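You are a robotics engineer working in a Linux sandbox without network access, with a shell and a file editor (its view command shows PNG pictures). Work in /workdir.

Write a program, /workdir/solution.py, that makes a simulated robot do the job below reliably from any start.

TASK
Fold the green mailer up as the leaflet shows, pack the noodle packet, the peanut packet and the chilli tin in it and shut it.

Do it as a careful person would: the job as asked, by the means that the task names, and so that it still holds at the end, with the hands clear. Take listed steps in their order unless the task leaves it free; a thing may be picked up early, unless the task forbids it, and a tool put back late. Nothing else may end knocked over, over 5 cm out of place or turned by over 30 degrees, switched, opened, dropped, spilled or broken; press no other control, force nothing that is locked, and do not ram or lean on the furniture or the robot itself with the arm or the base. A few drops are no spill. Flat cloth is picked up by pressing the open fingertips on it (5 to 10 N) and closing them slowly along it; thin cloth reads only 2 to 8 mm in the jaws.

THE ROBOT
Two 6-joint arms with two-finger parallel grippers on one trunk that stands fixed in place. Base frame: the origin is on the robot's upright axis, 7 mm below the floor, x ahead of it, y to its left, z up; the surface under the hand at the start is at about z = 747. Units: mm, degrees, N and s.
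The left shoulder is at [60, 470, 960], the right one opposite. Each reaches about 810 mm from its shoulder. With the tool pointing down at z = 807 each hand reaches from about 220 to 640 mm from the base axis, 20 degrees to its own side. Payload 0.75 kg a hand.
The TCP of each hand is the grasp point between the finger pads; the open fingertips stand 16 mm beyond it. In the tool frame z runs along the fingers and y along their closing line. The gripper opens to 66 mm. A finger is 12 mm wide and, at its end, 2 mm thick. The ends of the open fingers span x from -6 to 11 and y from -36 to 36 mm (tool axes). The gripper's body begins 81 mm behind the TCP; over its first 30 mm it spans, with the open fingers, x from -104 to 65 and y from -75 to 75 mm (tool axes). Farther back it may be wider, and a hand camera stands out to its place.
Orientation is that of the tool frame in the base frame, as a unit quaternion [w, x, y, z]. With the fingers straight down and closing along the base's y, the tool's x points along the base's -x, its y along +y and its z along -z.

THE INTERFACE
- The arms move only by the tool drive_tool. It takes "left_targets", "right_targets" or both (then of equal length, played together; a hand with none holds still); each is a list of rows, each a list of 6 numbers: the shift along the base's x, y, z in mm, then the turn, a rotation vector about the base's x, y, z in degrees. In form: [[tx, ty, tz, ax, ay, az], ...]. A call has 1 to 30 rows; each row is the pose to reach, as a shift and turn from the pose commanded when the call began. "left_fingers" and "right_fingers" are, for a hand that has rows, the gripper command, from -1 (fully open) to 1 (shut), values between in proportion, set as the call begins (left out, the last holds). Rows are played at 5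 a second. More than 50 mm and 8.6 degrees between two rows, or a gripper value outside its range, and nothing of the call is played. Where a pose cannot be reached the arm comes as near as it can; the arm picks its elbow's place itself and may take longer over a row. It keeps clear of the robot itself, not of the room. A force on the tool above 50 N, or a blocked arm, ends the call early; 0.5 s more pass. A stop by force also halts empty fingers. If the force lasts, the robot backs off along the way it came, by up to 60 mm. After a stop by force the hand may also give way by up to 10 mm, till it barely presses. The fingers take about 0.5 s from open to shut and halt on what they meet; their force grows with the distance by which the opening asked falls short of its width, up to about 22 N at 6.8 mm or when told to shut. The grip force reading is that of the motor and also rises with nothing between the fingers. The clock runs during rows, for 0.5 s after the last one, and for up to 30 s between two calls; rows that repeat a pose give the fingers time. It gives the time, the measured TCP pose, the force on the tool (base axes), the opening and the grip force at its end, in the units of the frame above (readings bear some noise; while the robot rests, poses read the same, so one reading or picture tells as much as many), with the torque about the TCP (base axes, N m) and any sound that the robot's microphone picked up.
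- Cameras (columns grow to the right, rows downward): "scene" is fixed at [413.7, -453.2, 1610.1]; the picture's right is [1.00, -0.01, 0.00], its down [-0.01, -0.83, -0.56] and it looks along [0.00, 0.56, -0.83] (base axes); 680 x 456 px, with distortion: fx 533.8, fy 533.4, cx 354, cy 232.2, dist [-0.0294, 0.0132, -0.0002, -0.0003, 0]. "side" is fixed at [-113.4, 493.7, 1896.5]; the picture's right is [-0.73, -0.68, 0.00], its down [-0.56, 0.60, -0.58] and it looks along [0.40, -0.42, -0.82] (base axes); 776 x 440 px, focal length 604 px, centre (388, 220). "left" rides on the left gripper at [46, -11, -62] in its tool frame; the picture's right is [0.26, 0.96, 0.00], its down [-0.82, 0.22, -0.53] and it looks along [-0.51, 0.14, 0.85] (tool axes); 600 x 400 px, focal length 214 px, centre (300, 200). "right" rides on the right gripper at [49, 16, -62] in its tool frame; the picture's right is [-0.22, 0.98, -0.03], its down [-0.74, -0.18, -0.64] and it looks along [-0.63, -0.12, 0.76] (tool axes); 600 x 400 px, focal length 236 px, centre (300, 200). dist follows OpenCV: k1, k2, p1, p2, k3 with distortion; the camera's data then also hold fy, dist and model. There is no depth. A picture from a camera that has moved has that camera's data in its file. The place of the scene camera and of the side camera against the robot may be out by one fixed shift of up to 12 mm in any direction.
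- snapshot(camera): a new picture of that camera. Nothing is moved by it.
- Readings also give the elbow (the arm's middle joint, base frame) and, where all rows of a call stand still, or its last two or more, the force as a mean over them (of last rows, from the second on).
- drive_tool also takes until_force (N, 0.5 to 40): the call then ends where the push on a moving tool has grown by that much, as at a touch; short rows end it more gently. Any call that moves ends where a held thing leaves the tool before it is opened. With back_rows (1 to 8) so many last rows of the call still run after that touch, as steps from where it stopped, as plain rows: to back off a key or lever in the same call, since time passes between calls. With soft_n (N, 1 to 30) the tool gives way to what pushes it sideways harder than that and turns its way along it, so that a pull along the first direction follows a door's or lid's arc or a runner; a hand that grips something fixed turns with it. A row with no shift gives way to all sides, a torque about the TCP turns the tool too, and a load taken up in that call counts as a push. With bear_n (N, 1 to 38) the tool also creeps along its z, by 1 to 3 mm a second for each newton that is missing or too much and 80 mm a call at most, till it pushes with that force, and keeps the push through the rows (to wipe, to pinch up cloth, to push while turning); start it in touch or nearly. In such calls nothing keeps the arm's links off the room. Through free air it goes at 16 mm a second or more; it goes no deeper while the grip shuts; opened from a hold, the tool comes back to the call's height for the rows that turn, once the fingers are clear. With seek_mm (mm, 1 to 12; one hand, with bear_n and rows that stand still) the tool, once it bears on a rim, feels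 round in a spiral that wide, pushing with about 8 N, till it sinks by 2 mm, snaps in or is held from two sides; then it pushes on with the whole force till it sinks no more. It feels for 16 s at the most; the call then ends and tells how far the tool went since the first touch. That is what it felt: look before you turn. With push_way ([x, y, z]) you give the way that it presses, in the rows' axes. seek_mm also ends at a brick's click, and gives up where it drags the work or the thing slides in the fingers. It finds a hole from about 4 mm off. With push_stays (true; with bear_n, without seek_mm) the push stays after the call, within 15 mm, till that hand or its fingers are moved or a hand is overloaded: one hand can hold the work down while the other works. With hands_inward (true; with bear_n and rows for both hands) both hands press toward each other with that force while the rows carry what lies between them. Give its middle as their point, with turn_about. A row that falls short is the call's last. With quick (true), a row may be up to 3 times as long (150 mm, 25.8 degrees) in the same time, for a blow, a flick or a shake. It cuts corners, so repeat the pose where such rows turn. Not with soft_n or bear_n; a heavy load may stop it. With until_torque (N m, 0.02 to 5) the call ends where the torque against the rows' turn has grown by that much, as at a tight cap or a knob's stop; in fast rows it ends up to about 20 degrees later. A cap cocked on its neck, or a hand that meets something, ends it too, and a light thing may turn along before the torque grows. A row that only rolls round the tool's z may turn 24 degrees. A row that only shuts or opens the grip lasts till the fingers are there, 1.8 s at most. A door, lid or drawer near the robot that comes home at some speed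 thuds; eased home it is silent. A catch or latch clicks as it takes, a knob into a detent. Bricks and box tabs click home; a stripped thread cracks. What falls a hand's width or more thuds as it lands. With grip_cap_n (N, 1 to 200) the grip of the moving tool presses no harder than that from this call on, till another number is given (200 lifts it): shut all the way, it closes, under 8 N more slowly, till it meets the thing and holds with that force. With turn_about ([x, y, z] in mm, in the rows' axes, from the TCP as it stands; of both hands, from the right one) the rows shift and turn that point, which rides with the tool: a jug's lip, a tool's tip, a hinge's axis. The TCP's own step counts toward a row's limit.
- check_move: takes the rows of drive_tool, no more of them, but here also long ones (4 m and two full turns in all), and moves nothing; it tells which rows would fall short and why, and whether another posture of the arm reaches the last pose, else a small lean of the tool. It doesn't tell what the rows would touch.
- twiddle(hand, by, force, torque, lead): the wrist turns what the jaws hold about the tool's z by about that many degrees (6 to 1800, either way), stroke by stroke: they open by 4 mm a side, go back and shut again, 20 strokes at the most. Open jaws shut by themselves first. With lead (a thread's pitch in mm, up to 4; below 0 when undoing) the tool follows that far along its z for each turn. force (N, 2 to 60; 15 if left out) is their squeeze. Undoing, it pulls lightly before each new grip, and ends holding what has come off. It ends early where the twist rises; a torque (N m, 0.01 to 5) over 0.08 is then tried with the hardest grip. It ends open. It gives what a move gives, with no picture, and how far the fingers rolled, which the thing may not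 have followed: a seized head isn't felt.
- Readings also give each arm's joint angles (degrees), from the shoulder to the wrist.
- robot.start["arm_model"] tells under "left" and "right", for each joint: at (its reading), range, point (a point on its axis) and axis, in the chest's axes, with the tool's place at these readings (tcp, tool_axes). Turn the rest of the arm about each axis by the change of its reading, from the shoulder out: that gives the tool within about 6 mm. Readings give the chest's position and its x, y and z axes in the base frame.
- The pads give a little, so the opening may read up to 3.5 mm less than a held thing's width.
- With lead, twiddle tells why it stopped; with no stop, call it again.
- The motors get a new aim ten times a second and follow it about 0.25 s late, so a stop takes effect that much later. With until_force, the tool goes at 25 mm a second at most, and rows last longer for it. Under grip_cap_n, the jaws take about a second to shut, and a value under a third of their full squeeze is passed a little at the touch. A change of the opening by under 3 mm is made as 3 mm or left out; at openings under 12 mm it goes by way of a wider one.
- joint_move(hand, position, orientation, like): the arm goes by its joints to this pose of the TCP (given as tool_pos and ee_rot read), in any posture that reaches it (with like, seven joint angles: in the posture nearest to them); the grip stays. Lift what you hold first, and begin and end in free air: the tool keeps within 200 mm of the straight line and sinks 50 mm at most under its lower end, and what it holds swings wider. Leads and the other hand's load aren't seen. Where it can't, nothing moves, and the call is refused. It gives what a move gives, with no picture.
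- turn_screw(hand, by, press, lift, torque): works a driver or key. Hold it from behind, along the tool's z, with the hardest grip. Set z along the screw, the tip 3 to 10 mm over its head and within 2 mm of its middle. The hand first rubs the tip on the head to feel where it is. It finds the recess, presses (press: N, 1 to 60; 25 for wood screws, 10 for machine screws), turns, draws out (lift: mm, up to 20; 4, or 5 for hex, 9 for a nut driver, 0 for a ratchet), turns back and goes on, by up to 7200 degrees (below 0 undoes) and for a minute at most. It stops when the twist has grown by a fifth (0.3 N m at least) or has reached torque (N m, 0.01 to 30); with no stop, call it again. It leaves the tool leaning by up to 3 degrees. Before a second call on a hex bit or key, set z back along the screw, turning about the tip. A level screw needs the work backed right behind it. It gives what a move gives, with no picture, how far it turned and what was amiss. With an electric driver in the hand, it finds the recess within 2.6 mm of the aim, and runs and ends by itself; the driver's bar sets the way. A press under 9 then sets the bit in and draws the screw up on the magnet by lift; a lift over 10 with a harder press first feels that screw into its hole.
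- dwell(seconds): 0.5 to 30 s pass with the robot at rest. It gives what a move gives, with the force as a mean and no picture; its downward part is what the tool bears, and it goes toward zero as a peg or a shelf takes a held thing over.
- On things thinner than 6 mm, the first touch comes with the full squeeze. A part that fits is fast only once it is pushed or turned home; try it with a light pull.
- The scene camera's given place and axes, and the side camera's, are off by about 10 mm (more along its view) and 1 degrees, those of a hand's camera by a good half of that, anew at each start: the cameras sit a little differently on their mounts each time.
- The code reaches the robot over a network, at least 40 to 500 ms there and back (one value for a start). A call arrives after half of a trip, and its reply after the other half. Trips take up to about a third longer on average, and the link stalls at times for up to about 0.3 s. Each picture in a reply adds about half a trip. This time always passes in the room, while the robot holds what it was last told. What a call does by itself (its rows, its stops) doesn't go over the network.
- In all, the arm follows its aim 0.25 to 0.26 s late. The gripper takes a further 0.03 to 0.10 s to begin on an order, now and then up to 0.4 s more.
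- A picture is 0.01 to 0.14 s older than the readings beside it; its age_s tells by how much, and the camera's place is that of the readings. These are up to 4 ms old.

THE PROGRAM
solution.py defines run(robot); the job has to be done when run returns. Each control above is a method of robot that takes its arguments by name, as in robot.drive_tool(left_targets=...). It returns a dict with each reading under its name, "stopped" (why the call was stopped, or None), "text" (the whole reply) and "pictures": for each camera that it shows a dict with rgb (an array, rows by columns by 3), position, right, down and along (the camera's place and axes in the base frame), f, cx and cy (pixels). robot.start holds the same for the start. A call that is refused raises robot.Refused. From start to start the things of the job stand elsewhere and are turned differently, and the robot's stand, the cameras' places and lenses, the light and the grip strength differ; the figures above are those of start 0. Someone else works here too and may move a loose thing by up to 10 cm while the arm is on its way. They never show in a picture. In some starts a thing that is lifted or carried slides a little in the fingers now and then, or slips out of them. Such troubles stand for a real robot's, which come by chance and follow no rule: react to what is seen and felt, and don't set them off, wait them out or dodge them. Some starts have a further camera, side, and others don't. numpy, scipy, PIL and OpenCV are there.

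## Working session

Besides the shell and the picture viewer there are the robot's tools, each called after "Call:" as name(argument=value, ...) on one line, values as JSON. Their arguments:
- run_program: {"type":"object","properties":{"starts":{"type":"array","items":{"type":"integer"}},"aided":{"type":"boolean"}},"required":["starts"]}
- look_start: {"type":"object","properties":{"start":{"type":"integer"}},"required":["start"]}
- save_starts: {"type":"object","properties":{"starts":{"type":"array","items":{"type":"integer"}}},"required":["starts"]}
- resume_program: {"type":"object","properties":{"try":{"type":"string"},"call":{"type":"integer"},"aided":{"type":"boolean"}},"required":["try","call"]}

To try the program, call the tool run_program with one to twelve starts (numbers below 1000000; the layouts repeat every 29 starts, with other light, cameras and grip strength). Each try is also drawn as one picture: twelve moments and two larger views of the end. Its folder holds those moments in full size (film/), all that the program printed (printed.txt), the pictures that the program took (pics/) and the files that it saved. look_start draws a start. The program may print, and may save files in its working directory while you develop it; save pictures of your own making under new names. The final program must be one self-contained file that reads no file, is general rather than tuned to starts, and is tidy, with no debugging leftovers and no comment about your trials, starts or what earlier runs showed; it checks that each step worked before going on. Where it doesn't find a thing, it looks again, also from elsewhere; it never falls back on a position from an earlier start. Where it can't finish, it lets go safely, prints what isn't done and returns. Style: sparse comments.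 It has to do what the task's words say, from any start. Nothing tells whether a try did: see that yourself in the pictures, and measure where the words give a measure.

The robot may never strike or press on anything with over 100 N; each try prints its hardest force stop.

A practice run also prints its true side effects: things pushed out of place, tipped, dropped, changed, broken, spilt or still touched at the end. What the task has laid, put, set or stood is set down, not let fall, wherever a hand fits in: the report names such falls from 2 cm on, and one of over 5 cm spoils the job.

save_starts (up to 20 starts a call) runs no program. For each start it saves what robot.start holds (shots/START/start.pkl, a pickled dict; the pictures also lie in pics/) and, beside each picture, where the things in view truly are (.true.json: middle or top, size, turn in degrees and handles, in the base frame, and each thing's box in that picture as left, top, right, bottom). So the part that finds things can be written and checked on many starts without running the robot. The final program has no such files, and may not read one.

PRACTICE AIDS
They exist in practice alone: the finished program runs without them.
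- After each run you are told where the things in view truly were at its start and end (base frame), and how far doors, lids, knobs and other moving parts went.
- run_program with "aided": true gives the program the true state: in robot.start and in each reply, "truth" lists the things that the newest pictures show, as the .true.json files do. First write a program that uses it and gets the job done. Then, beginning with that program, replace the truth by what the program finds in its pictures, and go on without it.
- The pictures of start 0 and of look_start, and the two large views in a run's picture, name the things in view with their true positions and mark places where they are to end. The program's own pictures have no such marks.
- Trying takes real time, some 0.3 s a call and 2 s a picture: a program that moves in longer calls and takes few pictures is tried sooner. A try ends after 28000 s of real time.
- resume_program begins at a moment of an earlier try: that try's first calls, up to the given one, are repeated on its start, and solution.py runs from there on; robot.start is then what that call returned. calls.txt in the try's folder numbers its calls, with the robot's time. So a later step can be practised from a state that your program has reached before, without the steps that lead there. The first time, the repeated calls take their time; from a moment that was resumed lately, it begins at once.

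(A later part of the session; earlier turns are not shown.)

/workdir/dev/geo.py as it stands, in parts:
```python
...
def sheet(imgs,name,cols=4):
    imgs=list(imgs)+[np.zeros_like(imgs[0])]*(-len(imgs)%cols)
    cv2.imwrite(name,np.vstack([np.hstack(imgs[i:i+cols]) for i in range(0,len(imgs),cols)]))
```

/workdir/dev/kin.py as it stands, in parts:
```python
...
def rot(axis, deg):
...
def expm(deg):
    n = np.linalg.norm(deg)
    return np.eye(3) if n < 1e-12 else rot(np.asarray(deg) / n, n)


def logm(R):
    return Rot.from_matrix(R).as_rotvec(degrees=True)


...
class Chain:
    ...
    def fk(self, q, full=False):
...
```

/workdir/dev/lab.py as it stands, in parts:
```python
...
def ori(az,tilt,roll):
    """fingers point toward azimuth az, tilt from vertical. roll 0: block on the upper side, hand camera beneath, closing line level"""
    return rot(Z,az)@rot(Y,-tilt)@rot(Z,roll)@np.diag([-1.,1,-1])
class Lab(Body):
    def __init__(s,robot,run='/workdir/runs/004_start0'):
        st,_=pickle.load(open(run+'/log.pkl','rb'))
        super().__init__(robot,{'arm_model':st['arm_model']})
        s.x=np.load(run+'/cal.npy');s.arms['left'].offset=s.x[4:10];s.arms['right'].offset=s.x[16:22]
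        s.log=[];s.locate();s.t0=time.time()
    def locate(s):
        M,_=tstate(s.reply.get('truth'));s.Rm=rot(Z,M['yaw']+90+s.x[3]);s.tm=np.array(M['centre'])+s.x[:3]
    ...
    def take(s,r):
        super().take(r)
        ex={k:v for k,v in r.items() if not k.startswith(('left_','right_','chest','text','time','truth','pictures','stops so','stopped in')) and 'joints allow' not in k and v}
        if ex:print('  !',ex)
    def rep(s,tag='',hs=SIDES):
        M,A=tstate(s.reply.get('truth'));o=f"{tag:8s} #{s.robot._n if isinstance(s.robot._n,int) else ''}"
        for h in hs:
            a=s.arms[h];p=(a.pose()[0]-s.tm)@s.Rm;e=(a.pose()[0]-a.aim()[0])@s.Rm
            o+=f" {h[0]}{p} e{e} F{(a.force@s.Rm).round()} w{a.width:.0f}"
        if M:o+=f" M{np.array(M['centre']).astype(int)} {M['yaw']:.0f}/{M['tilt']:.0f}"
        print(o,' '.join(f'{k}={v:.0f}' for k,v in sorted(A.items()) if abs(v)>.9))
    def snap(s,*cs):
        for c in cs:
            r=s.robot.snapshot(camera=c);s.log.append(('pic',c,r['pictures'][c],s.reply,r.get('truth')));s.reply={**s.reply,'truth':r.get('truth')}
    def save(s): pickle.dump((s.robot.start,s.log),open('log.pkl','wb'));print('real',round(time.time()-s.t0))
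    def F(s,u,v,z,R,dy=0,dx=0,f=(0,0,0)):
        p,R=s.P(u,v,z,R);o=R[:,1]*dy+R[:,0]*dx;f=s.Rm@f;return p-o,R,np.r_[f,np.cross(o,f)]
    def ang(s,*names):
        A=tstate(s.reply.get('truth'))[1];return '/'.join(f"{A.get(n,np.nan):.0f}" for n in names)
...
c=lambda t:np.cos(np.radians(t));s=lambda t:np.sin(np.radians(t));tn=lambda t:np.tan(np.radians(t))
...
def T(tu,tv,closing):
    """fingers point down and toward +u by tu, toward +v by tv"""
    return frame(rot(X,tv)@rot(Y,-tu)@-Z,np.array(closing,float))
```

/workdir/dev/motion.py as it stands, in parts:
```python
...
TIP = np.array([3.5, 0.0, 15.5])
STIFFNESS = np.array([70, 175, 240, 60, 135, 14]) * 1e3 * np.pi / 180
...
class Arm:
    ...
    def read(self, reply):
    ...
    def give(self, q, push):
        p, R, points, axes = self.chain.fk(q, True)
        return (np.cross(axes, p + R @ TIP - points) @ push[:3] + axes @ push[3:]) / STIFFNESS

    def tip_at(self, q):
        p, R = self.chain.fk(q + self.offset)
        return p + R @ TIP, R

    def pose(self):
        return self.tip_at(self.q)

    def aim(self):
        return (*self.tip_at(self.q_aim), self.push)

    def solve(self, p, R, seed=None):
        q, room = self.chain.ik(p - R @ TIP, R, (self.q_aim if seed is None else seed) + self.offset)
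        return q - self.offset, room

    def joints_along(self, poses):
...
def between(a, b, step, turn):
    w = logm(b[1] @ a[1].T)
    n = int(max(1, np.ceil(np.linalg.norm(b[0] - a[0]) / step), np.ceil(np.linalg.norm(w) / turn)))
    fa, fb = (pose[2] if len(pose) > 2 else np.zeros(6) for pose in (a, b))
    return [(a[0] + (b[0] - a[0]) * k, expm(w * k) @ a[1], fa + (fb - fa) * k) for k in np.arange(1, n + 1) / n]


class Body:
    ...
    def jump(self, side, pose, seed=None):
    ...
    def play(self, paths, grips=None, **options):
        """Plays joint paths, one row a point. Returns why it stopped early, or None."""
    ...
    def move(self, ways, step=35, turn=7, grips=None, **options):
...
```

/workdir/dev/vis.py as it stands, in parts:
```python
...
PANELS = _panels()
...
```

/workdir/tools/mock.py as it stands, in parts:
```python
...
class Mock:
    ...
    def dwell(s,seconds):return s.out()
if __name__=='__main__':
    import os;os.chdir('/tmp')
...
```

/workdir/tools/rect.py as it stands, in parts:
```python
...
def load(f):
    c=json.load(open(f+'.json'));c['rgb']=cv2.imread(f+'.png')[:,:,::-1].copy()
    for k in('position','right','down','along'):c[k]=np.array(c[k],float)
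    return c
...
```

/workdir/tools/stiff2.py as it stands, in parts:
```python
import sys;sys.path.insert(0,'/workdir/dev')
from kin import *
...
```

View /workdir/view/a.png

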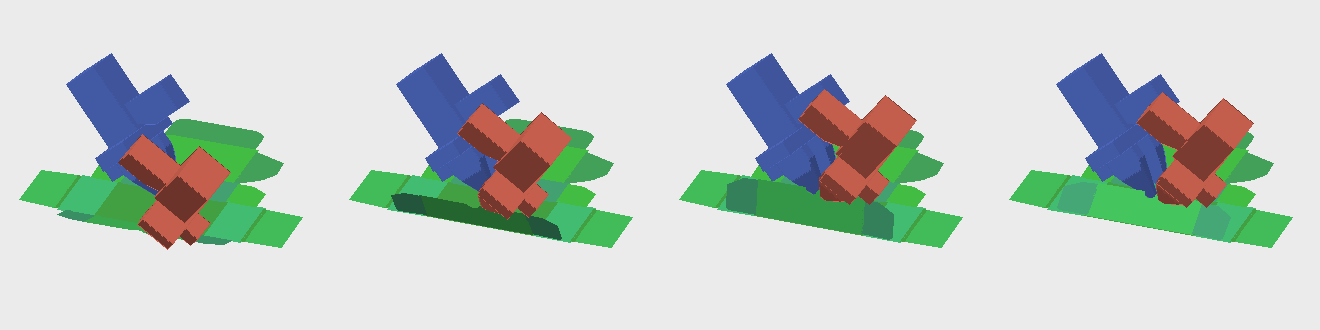

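```bash
cd /workdir && python3 - <<'EOF'
import re
s=open('dev/motion.py').read()
s=s.replace('''    def tip_at(self, q):''','''    def load(self, at=np.zeros(3)):
        """The force with which the hand pushes, from how far the joints trail their aims."""
        p, R, points, axes = self.chain.fk(self.q, True)
        lever = np.cross(axes, p + R @ (TIP + at) - points) / STIFFNESS[:, None]
        trail = self.q_aim + self.give(self.q_aim, self.push) - self.q
        return np.linalg.lstsq(lever / self.friction[:, None], trail / self.friction, rcond=None)[0]

    def tip_at(self, q):''')
open('dev/motion.py','w').write(s)
s=open('dev/lab.py').read()
s=s.replace('''F{(a.force@s.Rm).round()} w''','''F{(a.force@s.Rm).round().astype(int)} L{(a.load(Y*s.dy[h])@s.Rm).round().astype(int)} w''').replace("s.log=[];","s.log=[];s.dy={'left':0,'right':0};").replace("p=(a.pose()[0]-s.tm)@s.Rm;e=(a.pose()[0]-a.aim()[0])@s.Rm","d=s.dy[h];p,R=a.pose();pa,Ra,_=a.aim();p=p+R[:,1]*d;e=(p-pa-Ra[:,1]*d)@s.Rm;p=(p-s.tm)@s.Rm")
open('dev/lab.py','w').write(s)
EOF
cat > solution.py <<'EOF'
import sys; sys.path.insert(0,'/workdir/dev')
from lab import *
def run(robot):
    b=Lab(robot);P=b.P;F=b.F;a=b.arms['right'];l=b.arms['left']
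    p,R=a.pose();b.move({'right':[(p+b.Rm@[0,-75,0],R),(p+b.Rm@[10,-75,70],R)]},step=15)
    H=T(0,-40,U);p,R=l.pose()
    b.move({'left':[(p+15*Z,R),F(45,0,20,H),F(45,0,8,H)]})
    b.move({'left':[F(45,0,5.5,H,f=(0,0,-f)) for f in(0,6,16,26)]});b.rep('hold',['left']);b.locate()
    b.dy['right']=33
    def arc(t,r,tu,f=0):return F(-56.5-r*c(t)-1.6*s(t),-22,r*s(t)-1.6*c(t),T(tu,35,-U),33,f=(f*s(t),0,f*c(t)))
    b.jump('right',arc(40,90,25));b.move({'right':[arc(20,75,25),arc(8,70,25),arc(9,64,25)]},step=10);b.rep('at',['right']);b.snap('scene')
    f=3;t0=9
    for t in(20,35,50,65,80,95,110,125,140,150):
        b.move({'right':[arc(k,np.interp(k,[9,30,60],[60,55,52]),25,f) for k in np.linspace(t0,t,4)[1:]]});t0=t
        f1=(a.load(33*Y)@b.Rm)@[s(t),0,c(t)]
        b.take(robot.dwell(seconds=4));b.rep(f'{t} {f1:.0f}',['right']);f=(a.load(33*Y)@b.Rm)@[s(t),0,c(t)]
    b.snap('right','scene')
    b.move({'right':[arc(k,52,25) for k in np.linspace(140,70,8)]});b.rep('free',['right'])
    b.move({'right':[arc(70,90,25),arc(115,90,0)]})
    for t in(110,80,60,40):
        R=T(0,35,-U);b.dy['right']=-33
        def inner(t,r=55):return F(-56.5-r*c(t)+1.6*s(t),-22,r*s(t)+1.6*c(t),T(-20,35,-U),-33)
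        if t==110:b.move({'right':[inner(110,90),inner(110)]});continue
        b.move({'right':[inner(k) for k in np.linspace(110,t,8)]});b.take(robot.dwell(seconds=6));b.rep(f'back{t}',['right'])
        b.move({'right':[inner(k) for k in np.linspace(t,110,8)]});print('   ->',b.ang('front'))
    b.save()
EOF

```

```text
(no output)
```

Call:
resume_program(try="015_start0", call=30, aided=true)

```text
start 0: the program crashed; ended at 52 s after 1 calls; force stops 0; side effects: kit box is still touched; kit box right front ear is still touched; picture: runs/016_start0/film.png
truly, at the start (base frame, mm): green mailer middle [368.0, -96.0, 749.0], turned -99.0 degrees; noodle packet middle [299.0, 245.0, 764.0], turned 94.0 degrees; green mailer inside top [372.0, -96.0, 750.0], turned -99.0 degrees; peanut packet middle [365.0, 238.0, 764.0], turned 97.0 degrees; chilli tin middle [504.0, 223.0, 764.0], turned 102.0 degrees; small goods board middle [394.0, 239.0, 751.0], turned -87.0 degrees; green mailer front wall middle [282.0, -81.0, 749.0], turned to 0.0 degrees (shut 90.0, open 0.0); green mailer left front ear middle [302.0, 32.0, 749.0], turned to -0.0 degrees (shut 90.0, open 0.0); green mailer left inner wall middle [400.0, 96.0, 749.0], turned to 0.0 degrees (shut 90.0, open 0.0); green mailer left outer wall middle [389.0, 28.0, 749.0], turned to -0.0 degrees (shut 90.0, open 0.0); green mailer left wall top middle [394.0, 62.0, 749.0], turned to 0.0 degrees (shut 90.0, open 0.0); green mailer right front ear middle [264.0, -195.0, 749.0], turned to -0.0 degrees (shut 90.0, open 0.0); green mailer right outer wall middle [348.0, -219.0, 749.0], turned to -0.0 degrees (shut 90.0, open 0.0); green mailer back wall middle [455.0, -110.0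, 749.0], turned to -0.0 degrees (shut 90.0, open 0.0); green mailer left back ear middle [472.0, 3.0, 749.0], turned to 0.0 degrees (shut 90.0, open 0.0); green mailer right wall top middle [342.0, -253.0, 749.0], turned to 0.0 degrees (shut 90.0, open 0.0)
truly, at the end (base frame, mm): green mailer middle [401.0, -94.0, 749.0], turned -103.0 degrees; noodle packet middle [299.0, 245.0, 764.0], turned 94.0 degrees; green mailer inside top [404.0, -95.0, 750.0], turned -103.0 degrees; peanut packet middle [365.0, 238.0, 764.0], turned 97.0 degrees; chilli tin middle [504.0, 223.0, 764.0], turned 102.0 degrees; green mailer right front ear middle [296.0, -186.0, 768.0], turned to 21.6 degrees (shut 90.0, open 0.0); green mailer left outer wall middle [429.0, 28.0, 749.0], turned to 0.0 degrees (shut 90.0, open 0.0); green mailer left back ear middle [511.0, -2.0, 749.0], turned to 0.0 degrees (shut 90.0, open 0.0); green mailer back wall middle [486.0, -114.0, 749.0], turned to 0.0 degrees (shut 90.0, open 0.0); green mailer front wall middle [317.0, -75.0, 760.0], turned to 20.6 degrees (shut 90.0, open 0.0); green mailer left wall top middle [437.0, 62.0, 749.0], turned to -0.0 degrees (shut 90.0, open 0.0); green mailer right outer wall middle [372.0, -216.0, 749.0], turned to 0.0 degrees (shut 90.0, open 0.0); green mailer left front ear middle [344.0, 37.0, 759.0], turned to 0.0 degrees (shut 90.0, open 0.0); green mailer right wall top middle [364.0, -250.0, 749.0], turned to 0.0 degrees (shut 90.0, open 0.0); green mailer left inner wall middle [444.0, 95.0, 749.0], turned to -0.0 degrees (shut 90.0, open 0.0); green mailer right inner wall middle [357.0, -283.0, 749.0], turned to -0.0 degrees (shut 90.0, open 0.0)
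truly, parts that move: green mailer front wall turns from 90 (shut) to 0 (open) degrees: 0 at the start, 0 to 35.4 on the way, 20.6 at the end; green mailer left front ear turns from 90 (shut) to 0 (open) degrees: -0 at the start, -0 to -0 on the way, 0 at the end; green mailer left inner wall turns from 90 (shut) to 0 (open) degrees: 0 at the start, 0 to 0 on the way, -0 at the end; green mailer left outer wall turns from 90 (shut) to 0 (open) degrees: -0 at the start, -0 to -0 on the way, 0 at the end; green mailer left wall top turns from 90 (shut) to 0 (open) degrees: 0 at the start, 0 to 0 on the way, -0 at the end; green mailer right front ear turns from 90 (shut) to 0 (open) degrees: -0 at the start, -0 to 36.2 on the way, 21.6 at the end; green mailer right outer wall turns from 90 (shut) to 0 (open) degrees: -0 at the start, -0 to 0.1 on the way, 0 at the end; green mailer back wall turns from 90 (shut) to 0 (open) degrees: -0 at the start, -0 to -0 on the way, 0 at the end
  ! {'right hand out of reach, approached as far as the arm can': "row 1 (row 1: the arm would meet the robot's body; short by 16.0 mm and 1.0 degrees)"}
Traceback (most recent call last):
  File "solution.py", line 7, in run
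    b.move({'left':[(p+15*Z,R),F(45,0,20,H),F(45,0,8,H)]})
    ~~~~~~^^^^^^^^^^^^^^^^^^^^^^^^^^^^^^^^^^^^^^^^^^^^^^^^
  File "/workdir/dev/motion.py", line 167, in move
    paths[s] = self.arms[s].joints_along(poses)
               ~~~~~~~~~~~~~~~~~~~~~~~~~^^^^^^^
  File "/workdir/dev/motion.py", line 86, in joints_along
    raise Stuck(f"the {self.side} hand does not reach {np.round(p)}")
motion.Stuck: the left hand does not reach [ 446. -108.  769.]
```

```bash
cd /workdir && cat > solution.py <<'EOF'
import sys; sys.path.insert(0,'/workdir/dev')
from lab import *
import re
def run(robot):
    b=Lab(robot);a=b.arms['right'];a.offset*=0
    b.jump('right',(np.array([380,-200,900.]),ori(40,20,0)))
    p0,R0=a.chain.fk(a.q_cmd);out=[]
    def probe(R,pa,pb,name):
        rows=[np.r_[np.array(p)-R@TIP-p0,logm(R@R0.T)].tolist() for p in (pa,pb)]
        r=robot.check_move(right_targets=rows);out.append((name,R,pa,pb,r['text']))
        print(name,pa,pb,r['text'][:260] if len(out)<2 else re.findall(r'row \d[^;]*;[^;]*?mm',r['text']))
    for z in(660,700,750,780,810,830):probe(ori(0,0,0),[330,-200,z],[60,-200,z],'v0')
    probe(ori(0,0,0),[100,-200,950],[100,-200,700],'down')
    probe(ori(0,0,0),[100,0,950],[100,0,700],'down')
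    for y in(-300,-200,-100,0):probe(ori(90,0,0),[330,y,750],[60,y,750],'v90')
    for az,t,r in((0,30,0),(0,50,0),(45,50,0),(90,50,0),(0,30,-90),(0,55,-90),(45,55,-90),(90,55,-90)):probe(ori(az,t,r),[480,-150,775],[60,-150,775],f'{az},{t},{r}')
    for y in(-300,-400):probe(ori(90,55,-90),[400,y,775],[60,y,775],'side')
    pickle.dump(out,open('probe.pkl','wb'))
EOF

```

```text
(no output)
```

Call:
run_program(starts=[0], aided=true)

```text
start 0: the program ran to its end; ended at 3 s after 23 calls; force stops 0; side effects: none; picture: runs/017_start0/film.png
truly, at the start (base frame, mm): green mailer middle [368.0, -96.0, 749.0], turned -99.0 degrees; noodle packet middle [299.0, 245.0, 764.0], turned 94.0 degrees; green mailer inside top [372.0, -96.0, 750.0], turned -99.0 degrees; peanut packet middle [365.0, 238.0, 764.0], turned 97.0 degrees; chilli tin middle [504.0, 223.0, 764.0], turned 102.0 degrees; small goods board middle [394.0, 239.0, 751.0], turned -87.0 degrees; green mailer front wall middle [282.0, -81.0, 749.0], turned to 0.0 degrees (shut 90.0, open 0.0); green mailer left front ear middle [302.0, 32.0, 749.0], turned to -0.0 degrees (shut 90.0, open 0.0); green mailer left inner wall middle [400.0, 96.0, 749.0], turned to 0.0 degrees (shut 90.0, open 0.0); green mailer left outer wall middle [389.0, 28.0, 749.0], turned to -0.0 degrees (shut 90.0, open 0.0); green mailer left wall top middle [394.0, 62.0, 749.0], turned to 0.0 degrees (shut 90.0, open 0.0); green mailer right front ear middle [264.0, -195.0, 749.0], turned to -0.0 degrees (shut 90.0, open 0.0); green mailer right outer wall middle [348.0, -219.0, 749.0], turned to -0.0 degrees (shut 90.0, open 0.0); green mailer back wall middle [455.0, -110.0, 749.0], turned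 to -0.0 degrees (shut 90.0, open 0.0); green mailer left back ear middle [472.0, 3.0, 749.0], turned to 0.0 degrees (shut 90.0, open 0.0); green mailer right wall top middle [342.0, -253.0, 749.0], turned to 0.0 degrees (shut 90.0, open 0.0)
truly, at the end (base frame, mm): green mailer middle [368.0, -96.0, 749.0], turned -99.0 degrees; noodle packet middle [299.0, 245.0, 764.0], turned 94.0 degrees; green mailer inside top [372.0, -96.0, 750.0], turned -99.0 degrees; peanut packet middle [365.0, 238.0, 764.0], turned 97.0 degrees; chilli tin middle [504.0, 223.0, 764.0], turned 102.0 degrees; green mailer right outer wall middle [348.0, -219.0, 749.0], turned to -0.0 degrees (shut 90.0, open 0.0); green mailer right back ear middle [435.0, -223.0, 749.0], turned to 0.0 degrees (shut 90.0, open 0.0); green mailer right wall top middle [342.0, -253.0, 749.0], turned to 0.0 degrees (shut 90.0, open 0.0); green mailer right inner wall middle [336.0, -287.0, 749.0], turned to 0.0 degrees (shut 90.0, open 0.0); green mailer right front ear middle [264.0, -195.0, 749.0], turned to -0.0 degrees (shut 90.0, open 0.0); green mailer back wall middle [455.0, -110.0, 749.0], turned to -0.0 degrees (shut 90.0, open 0.0); green mailer right lid wing middle [523.0, -228.0, 749.0], turned to 0.0 degrees (shut 90.0, open 0.0); green mailer front wall middle [282.0, -81.0, 749.0], turned to 0.0 degrees (shut 90.0, open 0.0); green mailer lid middle [540.0, -124.0, 749.0], turned to -0.0 degrees (shut 90.0, open 0.0); green mailer left back ear middle [472.0, 3.0, 749.0], turned to 0.0 degrees (shut 90.0, open 0.0); green mailer left outer wall middle [389.0, 28.0, 749.0], turned to -0.0 degrees (shut 90.0, open 0.0)
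truly, parts that move: green mailer front wall turns from 90 (shut) to 0 (open) degrees: 0 at the start, 0 to 0 on the way, 0 at the end; green mailer left front ear turns from 90 (shut) to 0 (open) degrees: -0 at the start, -0 to -0 on the way, -0 at the end; green mailer left inner wall turns from 90 (shut) to 0 (open) degrees: 0 at the start, 0 to 0 on the way, 0 at the end; green mailer left outer wall turns from 90 (shut) to 0 (open) degrees: -0 at the start, -0 to -0 on the way, -0 at the end; green mailer left wall top turns from 90 (shut) to 0 (open) degrees: 0 at the start, 0 to 0 on the way, 0 at the end; green mailer right front ear turns from 90 (shut) to 0 (open) degrees: -0 at the start, -0 to -0 on the way, -0 at the end; green mailer right outer wall turns from 90 (shut) to 0 (open) degrees: -0 at the start, -0 to -0 on the way, -0 at the end; green mailer back wall turns from 90 (shut) to 0 (open) degrees: -0 at the start, -0 to -0 on the way, -0 at the end
2 (row 2: the arm would meet the robot's body; short by 146.0 mm and 0.0 degrees; no clear posture reaches the last pose from here)
v0 [330, -200, 700] [60, -200, 700] ["row 2 (row 2: the arm would meet the robot's body; short by 180.0 mm"]
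v0 [330, -200, 750] [60, -200, 750] ["row 2 (row 2: the arm would meet the robot's body; short by 170.0 mm"]
v0 [330, -200, 780] [60, -200, 780] ["row 2 (row 2: the arm would meet the robot's body; short by 136.0 mm"]
v0 [330, -200, 810] [60, -200, 810] ["row 2 (row 2: the arm would meet the robot's body; short by 128.0 mm"]
v0 [330, -200, 830] [60, -200, 830] ["row 2 (row 2: the arm would meet the robot's body; short by 125.0 mm"]
down [100, -200, 950] [100, -200, 700] ["row 2 (row 2: the arm would meet the robot's body; short by 139.0 mm"]
down [100, 0, 950] [100, 0, 700] ["row 2 (row 2: the arm would meet the robot's body; short by 139.0 mm"]
v90 [330, -300, 750] [60, -300, 750] ["row 2 (row 2: the arm would meet the robot's body; short by 178.0 mm"]
v90 [330, -200, 750] [60, -200, 750] ["row 2 (row 2: the arm would meet the robot's body; short by 178.0 mm"]
v90 [330, -100, 750] [60, -100, 750] ["row 2 (row 2: the arm would meet the robot's body; short by 178.0 mm"]
v90 [330, 0, 750] [60, 0, 750] ["row 2 (row 2: the arm would meet the robot's body; short by 178.0 mm"]
0,30,0 [480, -150, 775] [60, -150, 775] ["row 2 (row 2: the arm would meet the robot's body; short by 220.0 mm"]
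0,50,0 [480, -150, 775] [60, -150, 775] ["row 2 (row 2: the arm would meet the robot's body; short by 233.0 mm"]
45,50,0 [480, -150, 775] [60, -150, 775] ["row 1, 2 (row 1: the arm can't take that pose from this posture; short by 61.0 mm"]
90,50,0 [480, -150, 775] [60, -150, 775] ["row 2 (row 2: the arm would meet the robot's body; short by 194.0 mm"]
0,30,-90 [480, -150, 775] [60, -150, 775] ['row 2 (row 2: joint 6 at its end (1 is at the shoulder); short by 383.0 mm']
0,55,-90 [480, -150, 775] [60, -150, 775] ['row 1, 2 (row 1: joint 6 at its end (1 is at the shoulder); short by 80.0 mm']
45,55,-90 [480, -150, 775] [60, -150, 775] ['row 2 (row 2: joint 4 at its end (1 is at the shoulder); short by 328.0 mm']
90,55,-90 [480, -150, 775] [60, -150, 775] ["row 2 (row 2: the arm would meet the robot's body; short by 173.0 mm"]
side [400, -300, 775] [60, -300, 775] ["row 2 (row 2: the arm would meet the robot's body; short by 173.0 mm"]
side [400, -400, 775] [60, -400, 775] ["row 2 (row 2: the arm would meet the robot's body; short by 173.0 mm"]
```

```bash
cd /workdir && cat > tools/layouts.py <<'EOF'
import sys,json,glob,pickle; sys.path.insert(0,'/workdir/dev')
from vis import *
def layout(n):
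    T={}
    for f in glob.glob(f'/workdir/shots/{n}/pics/*.true.json'):
        d=json.load(open(f))
        for t in (d if isinstance(d,list) else [v for v in d.values() if isinstance(v,list)][0]):T[t['name']]=t
    return T
if __name__=='__main__':
    import geo
    ims=[];k=.24
    for n in range(29):
        T=layout(n);im=np.full((200,260,3),255,np.uint8)
        px=lambda p:np.round(np.c_[130-np.array(p)[...,1].ravel()*k,198-np.array(p)[...,0].ravel()*k]).astype(np.int32)
        cv2.rectangle(im,(0,int(198-183*k)),(258,200),(150,150,150),-1)
        if 'green mailer' in T:
            M=T['green mailer'];R=rot(np.eye(3)[2],M['yaw']+90)[:2,:2]
            for _,_,_,p in PANELS.values():cv2.polylines(im,[px(np.array(p)@R.T+M['centre'][:2])],True,(0,140,0))
        for nm,col in(('small goods board',(0,120,200)),('noodle packet',(0,0,0)),('peanut packet',(0,100,255)),('chilli tin',(0,0,255))):
            if nm in T:
                t=T[nm];R=rot(np.eye(3)[2],t['yaw'])[:2,:2];cv2.polylines(im,[px((np.array([[1,1],[1,-1],[-1,-1],[-1,1]])*t['size'][:2]/2)@R.T+t['centre'][:2])],True,col)
        for y in(470,-470):
            for r in(606,745):cv2.circle(im,tuple(map(int,px([60,y])[0])),int(r*k),(255,170,170))
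        cv2.putText(im,str(n),(3,14),0,.5,(0,0,0));cv2.rectangle(im,(0,0),(259,199),(0,0,0));ims.append(im)
    geo.sheet(ims,'/workdir/view/a.png',6)
    print(layout(0).keys(),layout(0)['noodle packet'])
EOF
python3 tools/layouts.py
```

```text
dict_keys(['green mailer', 'noodle packet', 'green mailer inside', 'peanut packet', 'chilli tin', 'small goods board', 'green mailer front wall', 'green mailer left front ear', 'green mailer left inner wall', 'green mailer left outer wall', 'green mailer left wall top', 'green mailer right front ear', 'green mailer right outer wall', 'green mailer back wall', 'green mailer left back ear', 'green mailer right wall top']) {'name': 'noodle packet', 'centre': [299.0, 245.0, 764.0], 'size': [97.0, 43.0, 18.0], 'yaw': 94.0, 'tilt': 0, 'foot_top_z': [756.0, 773.0], 'box': [302, 64, 372, 113]}
```

View /workdir/view/a.png

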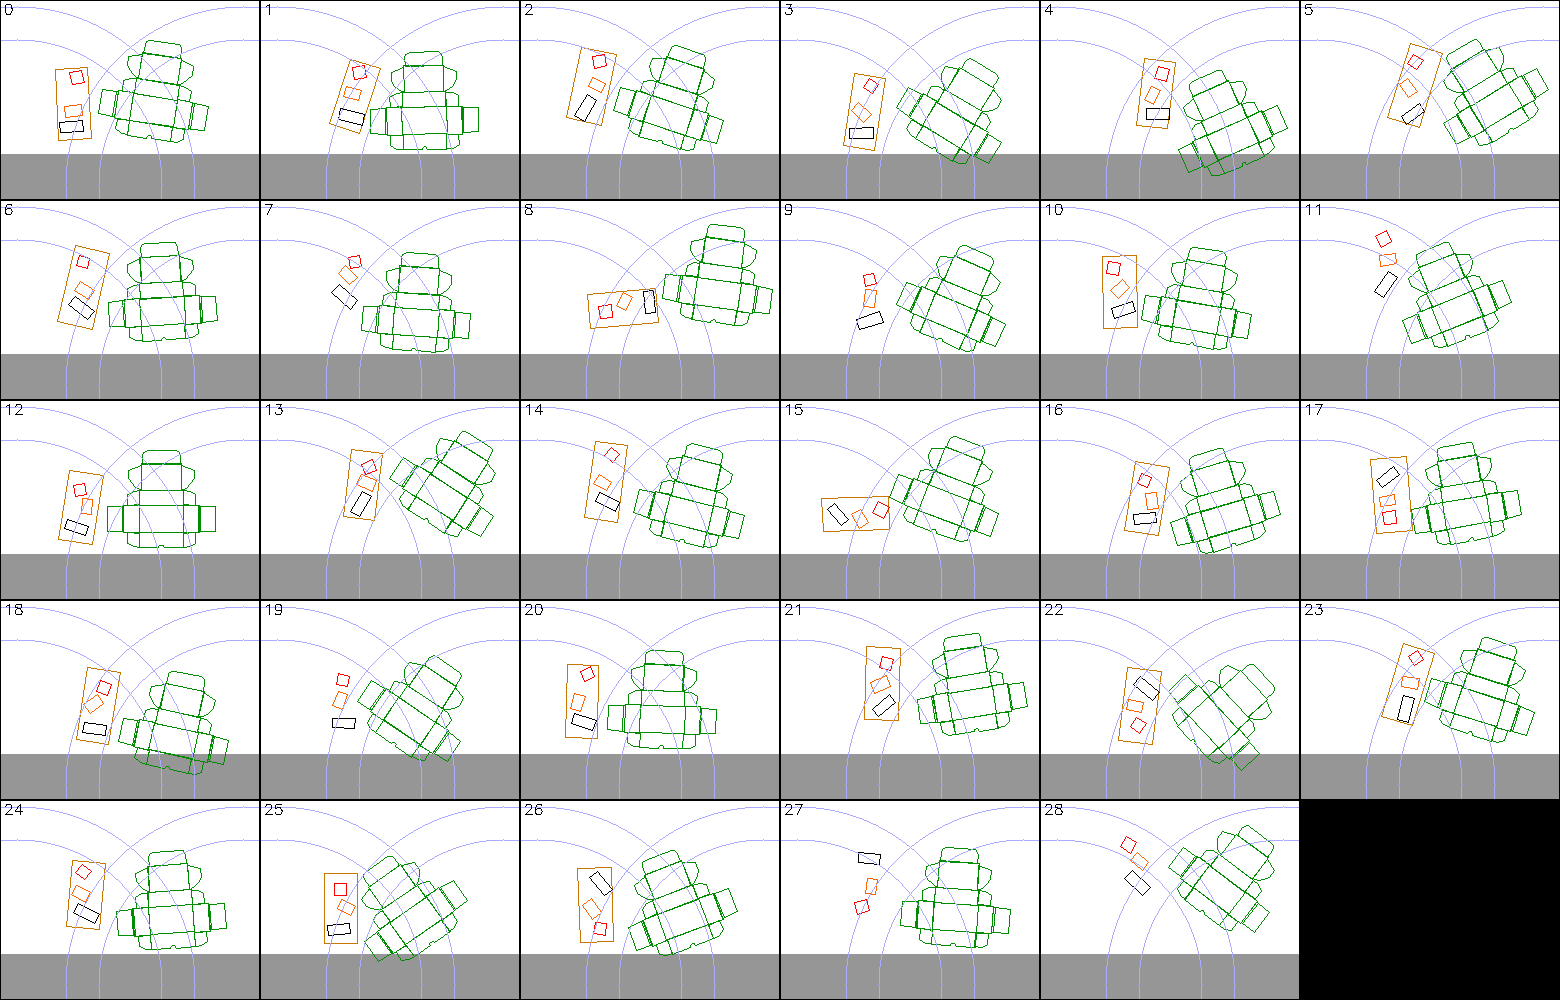

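```bash
cd /workdir && cat >> dev/lab.py <<'EOF'
def wrench(pose,f,at=np.zeros(3)): return (pose[0],pose[1],np.r_[f,np.cross(pose[1]@at,f)])
def follow(b,h,steps,dy=0,f=0,chunk=2,every=0,fmax=25,grips=None,names=()):
    """steps: (point, R, normal) in the mailer frame"""
    a=b.arms[h];at=Y*dy;b.dy[h]=dy;out=[]
    for i in range(0,len(steps),chunk):
        part=steps[i:i+chunk]
        r=b.move({h:[b.F(*p,R,dy,f=f*np.array(n)) for p,R,n in part]},step=12,grips=grips);grips=None
        n=b.Rm@part[-1][2];pt=lambda pose:pose[0]+pose[1]@at
        soft=n@(pt(a.tip_at(a.q_aim+a.give(a.q_aim,wrench(a.aim(),n,at)[2])))-pt(a.aim()));e=n@(pt(a.aim())-pt(a.pose()))
        out.append(f"{b.ang(*names)}:{f+e/soft:.0f}N{e:+.0f}");f=float(np.clip(f+.8*e/soft,0,fmax))
        if r:break
    print('  ',' '.join(out));return f
def hold(b,h,u,v,R,w=50,f=26,z=5.5):
    b.move({h:[b.F(u,v,25,R),b.F(u,v,z+3,R)]},grips={h:w});b.move({h:[b.F(u,v,z,R,f=(0,0,-k)) for k in(0,f/4,f*.6,f)]});b.dy[h]=0;b.locate()
def up(b,h,d):
    p,R=b.arms[h].pose();b.move({h:[(p+b.Rm@np.array(k,float),R) for k in d]})
def drag(b,h,x,y,yaw,f=9):
    p,R=b.arms[h].pose();b.locate();d=yaw-logm(b.Rm)[2];t=np.array([x,y,b.tm[2]])
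    b.move({h:[wrench((b.tm+(t-b.tm)*k+rot(Z,d*k)@(p-b.tm),rot(Z,d*k)@R),-f*Z) for k in np.linspace(0,1,12)]});b.locate()
EOF
cat > solution.py <<'EOF'
import sys; sys.path.insert(0,'/workdir/dev')
from lab import *
def run(robot):
    b=Lab(robot);P=b.P;F=b.F;a=b.arms['right']
    H=ori(-80,42,0)
    b.jump('left',F(15,20,50,H));hold(b,'left',15,20,H,66,9);drag(b,'left',385,-95,10);b.rep('drag',['left'])
    up(b,'left',[(0,0,15)]);hold(b,'left',30,5,ori(-85,42,0),36,30);b.rep('hold',['left'])
    R=ori(90,55,-90);dy=-33;u=-78;b.dy['right']=dy
    b.jump('right',F(u,-152,40,R,dy))
    def arc(t,r,f=0,dz=0): return F(u,-90-r*c(t),r*s(t)+dz,R,dy,f=(0,f*c(t),-f*s(t)))
    for N in(10,13):
        b.move({'right':[arc(15,62),arc(5,60),arc(.5,58)]},step=8)
        b.move({'right':[arc(.5,52,0),arc(.5,52,N/2),arc(.5,52,N)]},step=2);b.rep('edge',['right'])
        b.move({'right':[arc(t,52,N) for t in (2,5,8,11,15,20,25)]+[arc(20,52,N/2),arc(15,62)]});b.rep('free',['right']);b.locate()
        if float(b.ang('fearR'))>3:break
    u=-92
    b.move({'right':[arc(2,62),arc(1.5,44)]},step=5);b.rep('under',['right'])
    for u,v,az,t in((-103,-122,70,55),(-109,-108,55,55),(-111,-92,45,52),(-111,-75,35,50),(-111,-30,30,45)):
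        b.move({'right':[F(u,v,3.5,ori(az,t,-90),dy,f=(0,0,1.5))]},step=6);b.rep('slide',['right'])
    b.snap('right','scene')
    R0=ori(30,45,-90);R1=T(20,30,U)
    def st(t):
        r=np.interp(t,[0,40],[55,52]);R=expm(logm(R1@R0.T)*np.clip((t-20)/70,0,1))@R0
        return (-56.5-r*c(t)-1.6*s(t),-30,r*s(t)-1.6*c(t)),R,(s(t),0,c(t))
    f=follow(b,'right',[st(t) for t in np.arange(10,146,5.)],dy,2,names=['front']);b.rep('over')
    b.take(robot.dwell(seconds=6));b.rep('held',['right']);b.snap('right','scene')
    b.move({'right':[F(*st(t)[0],R1,dy) for t in np.linspace(140,70,8)]});b.rep('free',['right'])
    b.save()
EOF
./mk
```

```text
ok 40
```

Call:
run_program(starts=[0], aided=true)

```text
start 0: the program crashed; ended at 24 s after 14 calls; force stops 0; side effects: kit box is still touched; kit box right front ear is still touched; picture: runs/018_start0/film.png
truly, at the start (base frame, mm): green mailer middle [368.0, -96.0, 749.0], turned -99.0 degrees; noodle packet middle [299.0, 245.0, 764.0], turned 94.0 degrees; green mailer inside top [372.0, -96.0, 750.0], turned -99.0 degrees; peanut packet middle [365.0, 238.0, 764.0], turned 97.0 degrees; chilli tin middle [504.0, 223.0, 764.0], turned 102.0 degrees; small goods board middle [394.0, 239.0, 751.0], turned -87.0 degrees; green mailer front wall middle [282.0, -81.0, 749.0], turned to 0.0 degrees (shut 90.0, open 0.0); green mailer left front ear middle [302.0, 32.0, 749.0], turned to -0.0 degrees (shut 90.0, open 0.0); green mailer left inner wall middle [400.0, 96.0, 749.0], turned to 0.0 degrees (shut 90.0, open 0.0); green mailer left outer wall middle [389.0, 28.0, 749.0], turned to -0.0 degrees (shut 90.0, open 0.0); green mailer left wall top middle [394.0, 62.0, 749.0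], turned to 0.0 degrees (shut 90.0, open 0.0); green mailer right front ear middle [264.0, -195.0, 749.0], turned to -0.0 degrees (shut 90.0, open 0.0); green mailer right outer wall middle [348.0, -219.0, 749.0], turned to -0.0 degrees (shut 90.0, open 0.0); green mailer back wall middle [455.0, -110.0, 749.0], turned to -0.0 degrees (shut 90.0, open 0.0); green mailer left back ear middle [472.0, 3.0, 749.0], turned to 0.0 degrees (shut 90.0, open 0.0); green mailer right wall top middle [342.0, -253.0, 749.0], turned to 0.0 degrees (shut 90.0, open 0.0)
truly, at the end (base frame, mm): green mailer middle [379.0, -94.0, 749.0], turned -87.0 degrees; noodle packet middle [299.0, 245.0, 764.0], turned 94.0 degrees; green mailer inside top [383.0, -94.0, 750.0], turned -87.0 degrees; peanut packet middle [365.0, 238.0, 764.0], turned 97.0 degrees; chilli tin middle [504.0, 223.0, 764.0], turned 102.0 degrees; green mailer right front ear middle [298.0, -212.0, 757.0], turned to 15.7 degrees (shut 90.0, open 0.0); green mailer back wall middle [467.0, -90.0, 749.0], turned to 0.0 degrees (shut 90.0, open 0.0); green mailer right outer wall middle [385.0, -219.0, 749.0], turned to 0.0 degrees (shut 90.0, open 0.0); green mailer front wall middle [291.0, -98.0, 750.0], turned to 2.9 degrees (shut 90.0, open 0.0); green mailer left back ear middle [460.0, 25.0, 749.0], turned to 0.0 degrees (shut 90.0, open 0.0); green mailer left outer wall middle [372.0, 31.0, 749.0], turned to 0.0 degrees (shut 90.0, open 0.0); green mailer right wall top middle [386.0, -254.0, 749.0], turned to -0.0 degrees (shut 90.0, open 0.0); green mailer right back ear middle [471.0, -205.0, 749.0], turned to 0.0 degrees (shut 90.0, open 0.0); green mailer right inner wall middle [388.0, -288.0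, 749.0], turned to -0.0 degrees (shut 90.0, open 0.0); green mailer lid middle [553.0, -86.0, 749.0], turned to -0.0 degrees (shut 90.0, open 0.0); green mailer left wall top middle [371.0, 66.0, 749.0], turned to -0.0 degrees (shut 90.0, open 0.0)
truly, parts that move: green mailer front wall turns from 90 (shut) to 0 (open) degrees: 0 at the start, 0 to 2.9 on the way, 2.9 at the end; green mailer left front ear turns from 90 (shut) to 0 (open) degrees: -0 at the start, -0 to -0 on the way, 0 at the end; green mailer left inner wall turns from 90 (shut) to 0 (open) degrees: 0 at the start, 0 to 0 on the way, -0 at the end; green mailer left outer wall turns from 90 (shut) to 0 (open) degrees: -0 at the start, -0 to -0 on the way, 0 at the end; green mailer left wall top turns from 90 (shut) to 0 (open) degrees: 0 at the start, 0 to 0 on the way, -0 at the end; green mailer right front ear turns from 90 (shut) to 0 (open) degrees: -0 at the start, -0 to 18.8 on the way, 15.7 at the end; green mailer right outer wall turns from 90 (shut) to 0 (open) degrees: -0 at the start, -0 to -0 on the way, 0 at the end; green mailer back wall turns from 90 (shut) to 0 (open) degrees: -0 at the start, -0 to -0 on the way, 0 at the end
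drag     #5 l[14.2 23.6  5.9] e[-3.  -1.2 -0. ] F[ 3 -3  5] L[-2  5 -8] w66 M[379 -95 749] -87/0 
hold     #8 l[32.3  4.4  6. ] e[ 2.4 -0.7  0.5] F[-5 10 42] L[  2  -4 -34] w36 M[379 -95 749] -87/0 
edge     #11 r[ -77.2 -141.4    0.5] e[ 0.8  0.5 -0. ] F[ -2 -12   5] L[-1  9  1] w66 M[379 -94 749] -87/0 
free     #12 r[ -79.  -149.7   15.6] e[-1.   0.2 -0.6] F[2 1 4] L[ 0  0 -3] w66 M[379 -94 749] -87/0 fearR=4
under    #13 r[ -91.  -135.6    1. ] e[ 1.  -1.6 -0.2] F[-4 -3  3] L[ 4  6 -6] w66 M[379 -94 749] -87/0 fearR=8
slide    #14 r[-101.5 -121.5    6.2] e[1.5 0.5 2.6] F[ 3  0 -8] L[  6   7 -10] w66 M[379 -94 749] -87/0 fearR=19
slide    #15 r[-109.4 -109.2    3.2] e[-0.5 -1.2 -0.4] F[ 3 -1  2] L[ 1  2 -5] w66 M[379 -94 749] -87/0 fearR=16 front=3
Traceback (most recent call last):
  File "solution.py", line 19, in run
    b.move({'right':[F(u,v,3.5,ori(az,t,-90),dy,f=(0,0,1.5))]},step=6);b.rep('slide',['right'])
    ~~~~~~^^^^^^^^^^^^^^^^^^^^^^^^^^^^^^^^^^^^^^^^^^^^^^^^^^^^^^^^^^^^
  File "/workdir/dev/motion.py", line 167, in move
    paths[s] = self.arms[s].joints_along(poses)
               ~~~~~~~~~~~~~~~~~~~~~~~~~^^^^^^^
  File "/workdir/dev/motion.py", line 86, in joints_along
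    raise Stuck(f"the {self.side} hand does not reach {np.round(p)}")
motion.Stuck: the right hand does not reach [ 287. -184.  779.]
```

```bash
cd /workdir && cat >> dev/lab.py <<'EOF'
def ready(b,h,poses,rise=0):
    a=b.arms[h];best=None
    q0,_=a.solve(*poses[0][:2]);flip=q0+a.offset;flip[[3,5]]-=180*np.sign(flip[[3,5]]);flip[4]*=-1
    for k,seed in enumerate((q0,flip-a.offset)):
        q=seed;room=99;pitch=99
        for p0,p1 in zip(poses[:1]+poses,poses):
            for p,R,_ in between(p0,p1,30,8):
                q1,r=a.solve(p,R,q);room=min(room,r,50-np.abs(q1-q).max());q=q1;pitch=min(pitch,abs(q[4]))
        if best is None or (best[0]<10 and room>best[0]):best=(room,seed,k,pitch)
    if best[0]<8 or best[3]<12:print('   ready',h,'room %.0f pitch %.0f'%(best[0],best[3]))
    if best[2] or np.abs(best[1]-a.q)[3:].max()>100:rise=max(rise,130)
    if rise:
        p,R=a.pose();z=b.tm[2]+rise+60
        if p[2]<z:b.jump(h,(np.r_[p[:2],z],R))
        b.jump(h,(np.r_[poses[0][0][:2],z],poses[0][1]),best[1])
    b.jump(h,poses[0],best[1])
def brace(b,h,f):
    p,R,w=b.arms[h].aim();return (p,R,np.r_[(b.Rm@np.array(f,float))[:2],w[2],0,0,0])
EOF
cat > solution.py <<'EOF'
import sys; sys.path.insert(0,'/workdir/dev')
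from lab import *
def run(robot):
    b=Lab(robot);P=b.P;F=b.F;a=b.arms['right']
    H=ori(-80,42,0)
    b.jump('left',F(15,20,50,H));hold(b,'left',15,20,H,66,9);drag(b,'left',400,-110,12);b.rep('drag',['left'])
    up(b,'left',[(0,0,15)]);hold(b,'left',25,62,ori(-90,42,0),40,28);b.rep('hold',['left'])
    v=45;dy=33;b.dy['right']=dy
    def arc(t,r,tu,N=0,z0=.3,dn=0):return F(-56.5-r*c(t),v,z0+r*s(t),T(tu,10,-U),dy,f=(N*c(t),0,-N*s(t)-dn))
    def go(L,**k):b.play({'right':a.joints_along([arc(*x) for x in L]),'left':b.arms['left'].joints_along([brace(b,'left',(-.7*x[3]*c(x[0]),0,0)) for x in L])})
    ready(b,'right',[arc(25,85,8),arc(0,69,8)])
    for N in(14,20):
        b.move({'right':[arc(15,75,8),arc(4,69,8),arc(0,69,8)]},step=8);b.rep('touch',['right'])
        go([(0,66,8,0),(0,63,8,2),(0,63,8,N/2),(0,63,8,N)]);b.rep('edge');b.snap('right')
        for ts in((2,5,8,11),(15,20,25)):go([(t,63,8,N) for t in ts]);b.rep('lift',['right'])
        b.take(robot.dwell(seconds=2));b.rep('held',['right'])
        go([(20,63,8,N*.6),(15,63,8,N*.3),(12,66,8,0),(12,72,8,0)]);b.rep('free',['right']);b.locate()
        t0=float(b.ang('front'))
        if t0>4:break
    else:t0=10
    z0=2-63*s(t0)
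    b.move({'right':[arc(t0,72,15,0,z0),arc(t0,62,15,0,z0)]},step=8)
    for ts in(np.linspace(t0,25,4),(30,35,40),(45,50,55),(60,65,70),(75,80,85)):
        go([(t,61,15,np.interp(t,[25,60],[14,0]),z0) for t in ts]);b.rep(f'carry{ts[-1]:.0f}',['right'])
    b.take(robot.dwell(seconds=5));b.rep('held');b.snap('scene')
    b.move({'right':[arc(t,61,15,0,z0) for t in(70,55,40)]+[arc(45,95,15)]});b.rep('free',['right'])
    up(b,'left',[(0,0,20),(0,120,90)])
    b.save()
EOF
./mk
```

```text
ok 32
```

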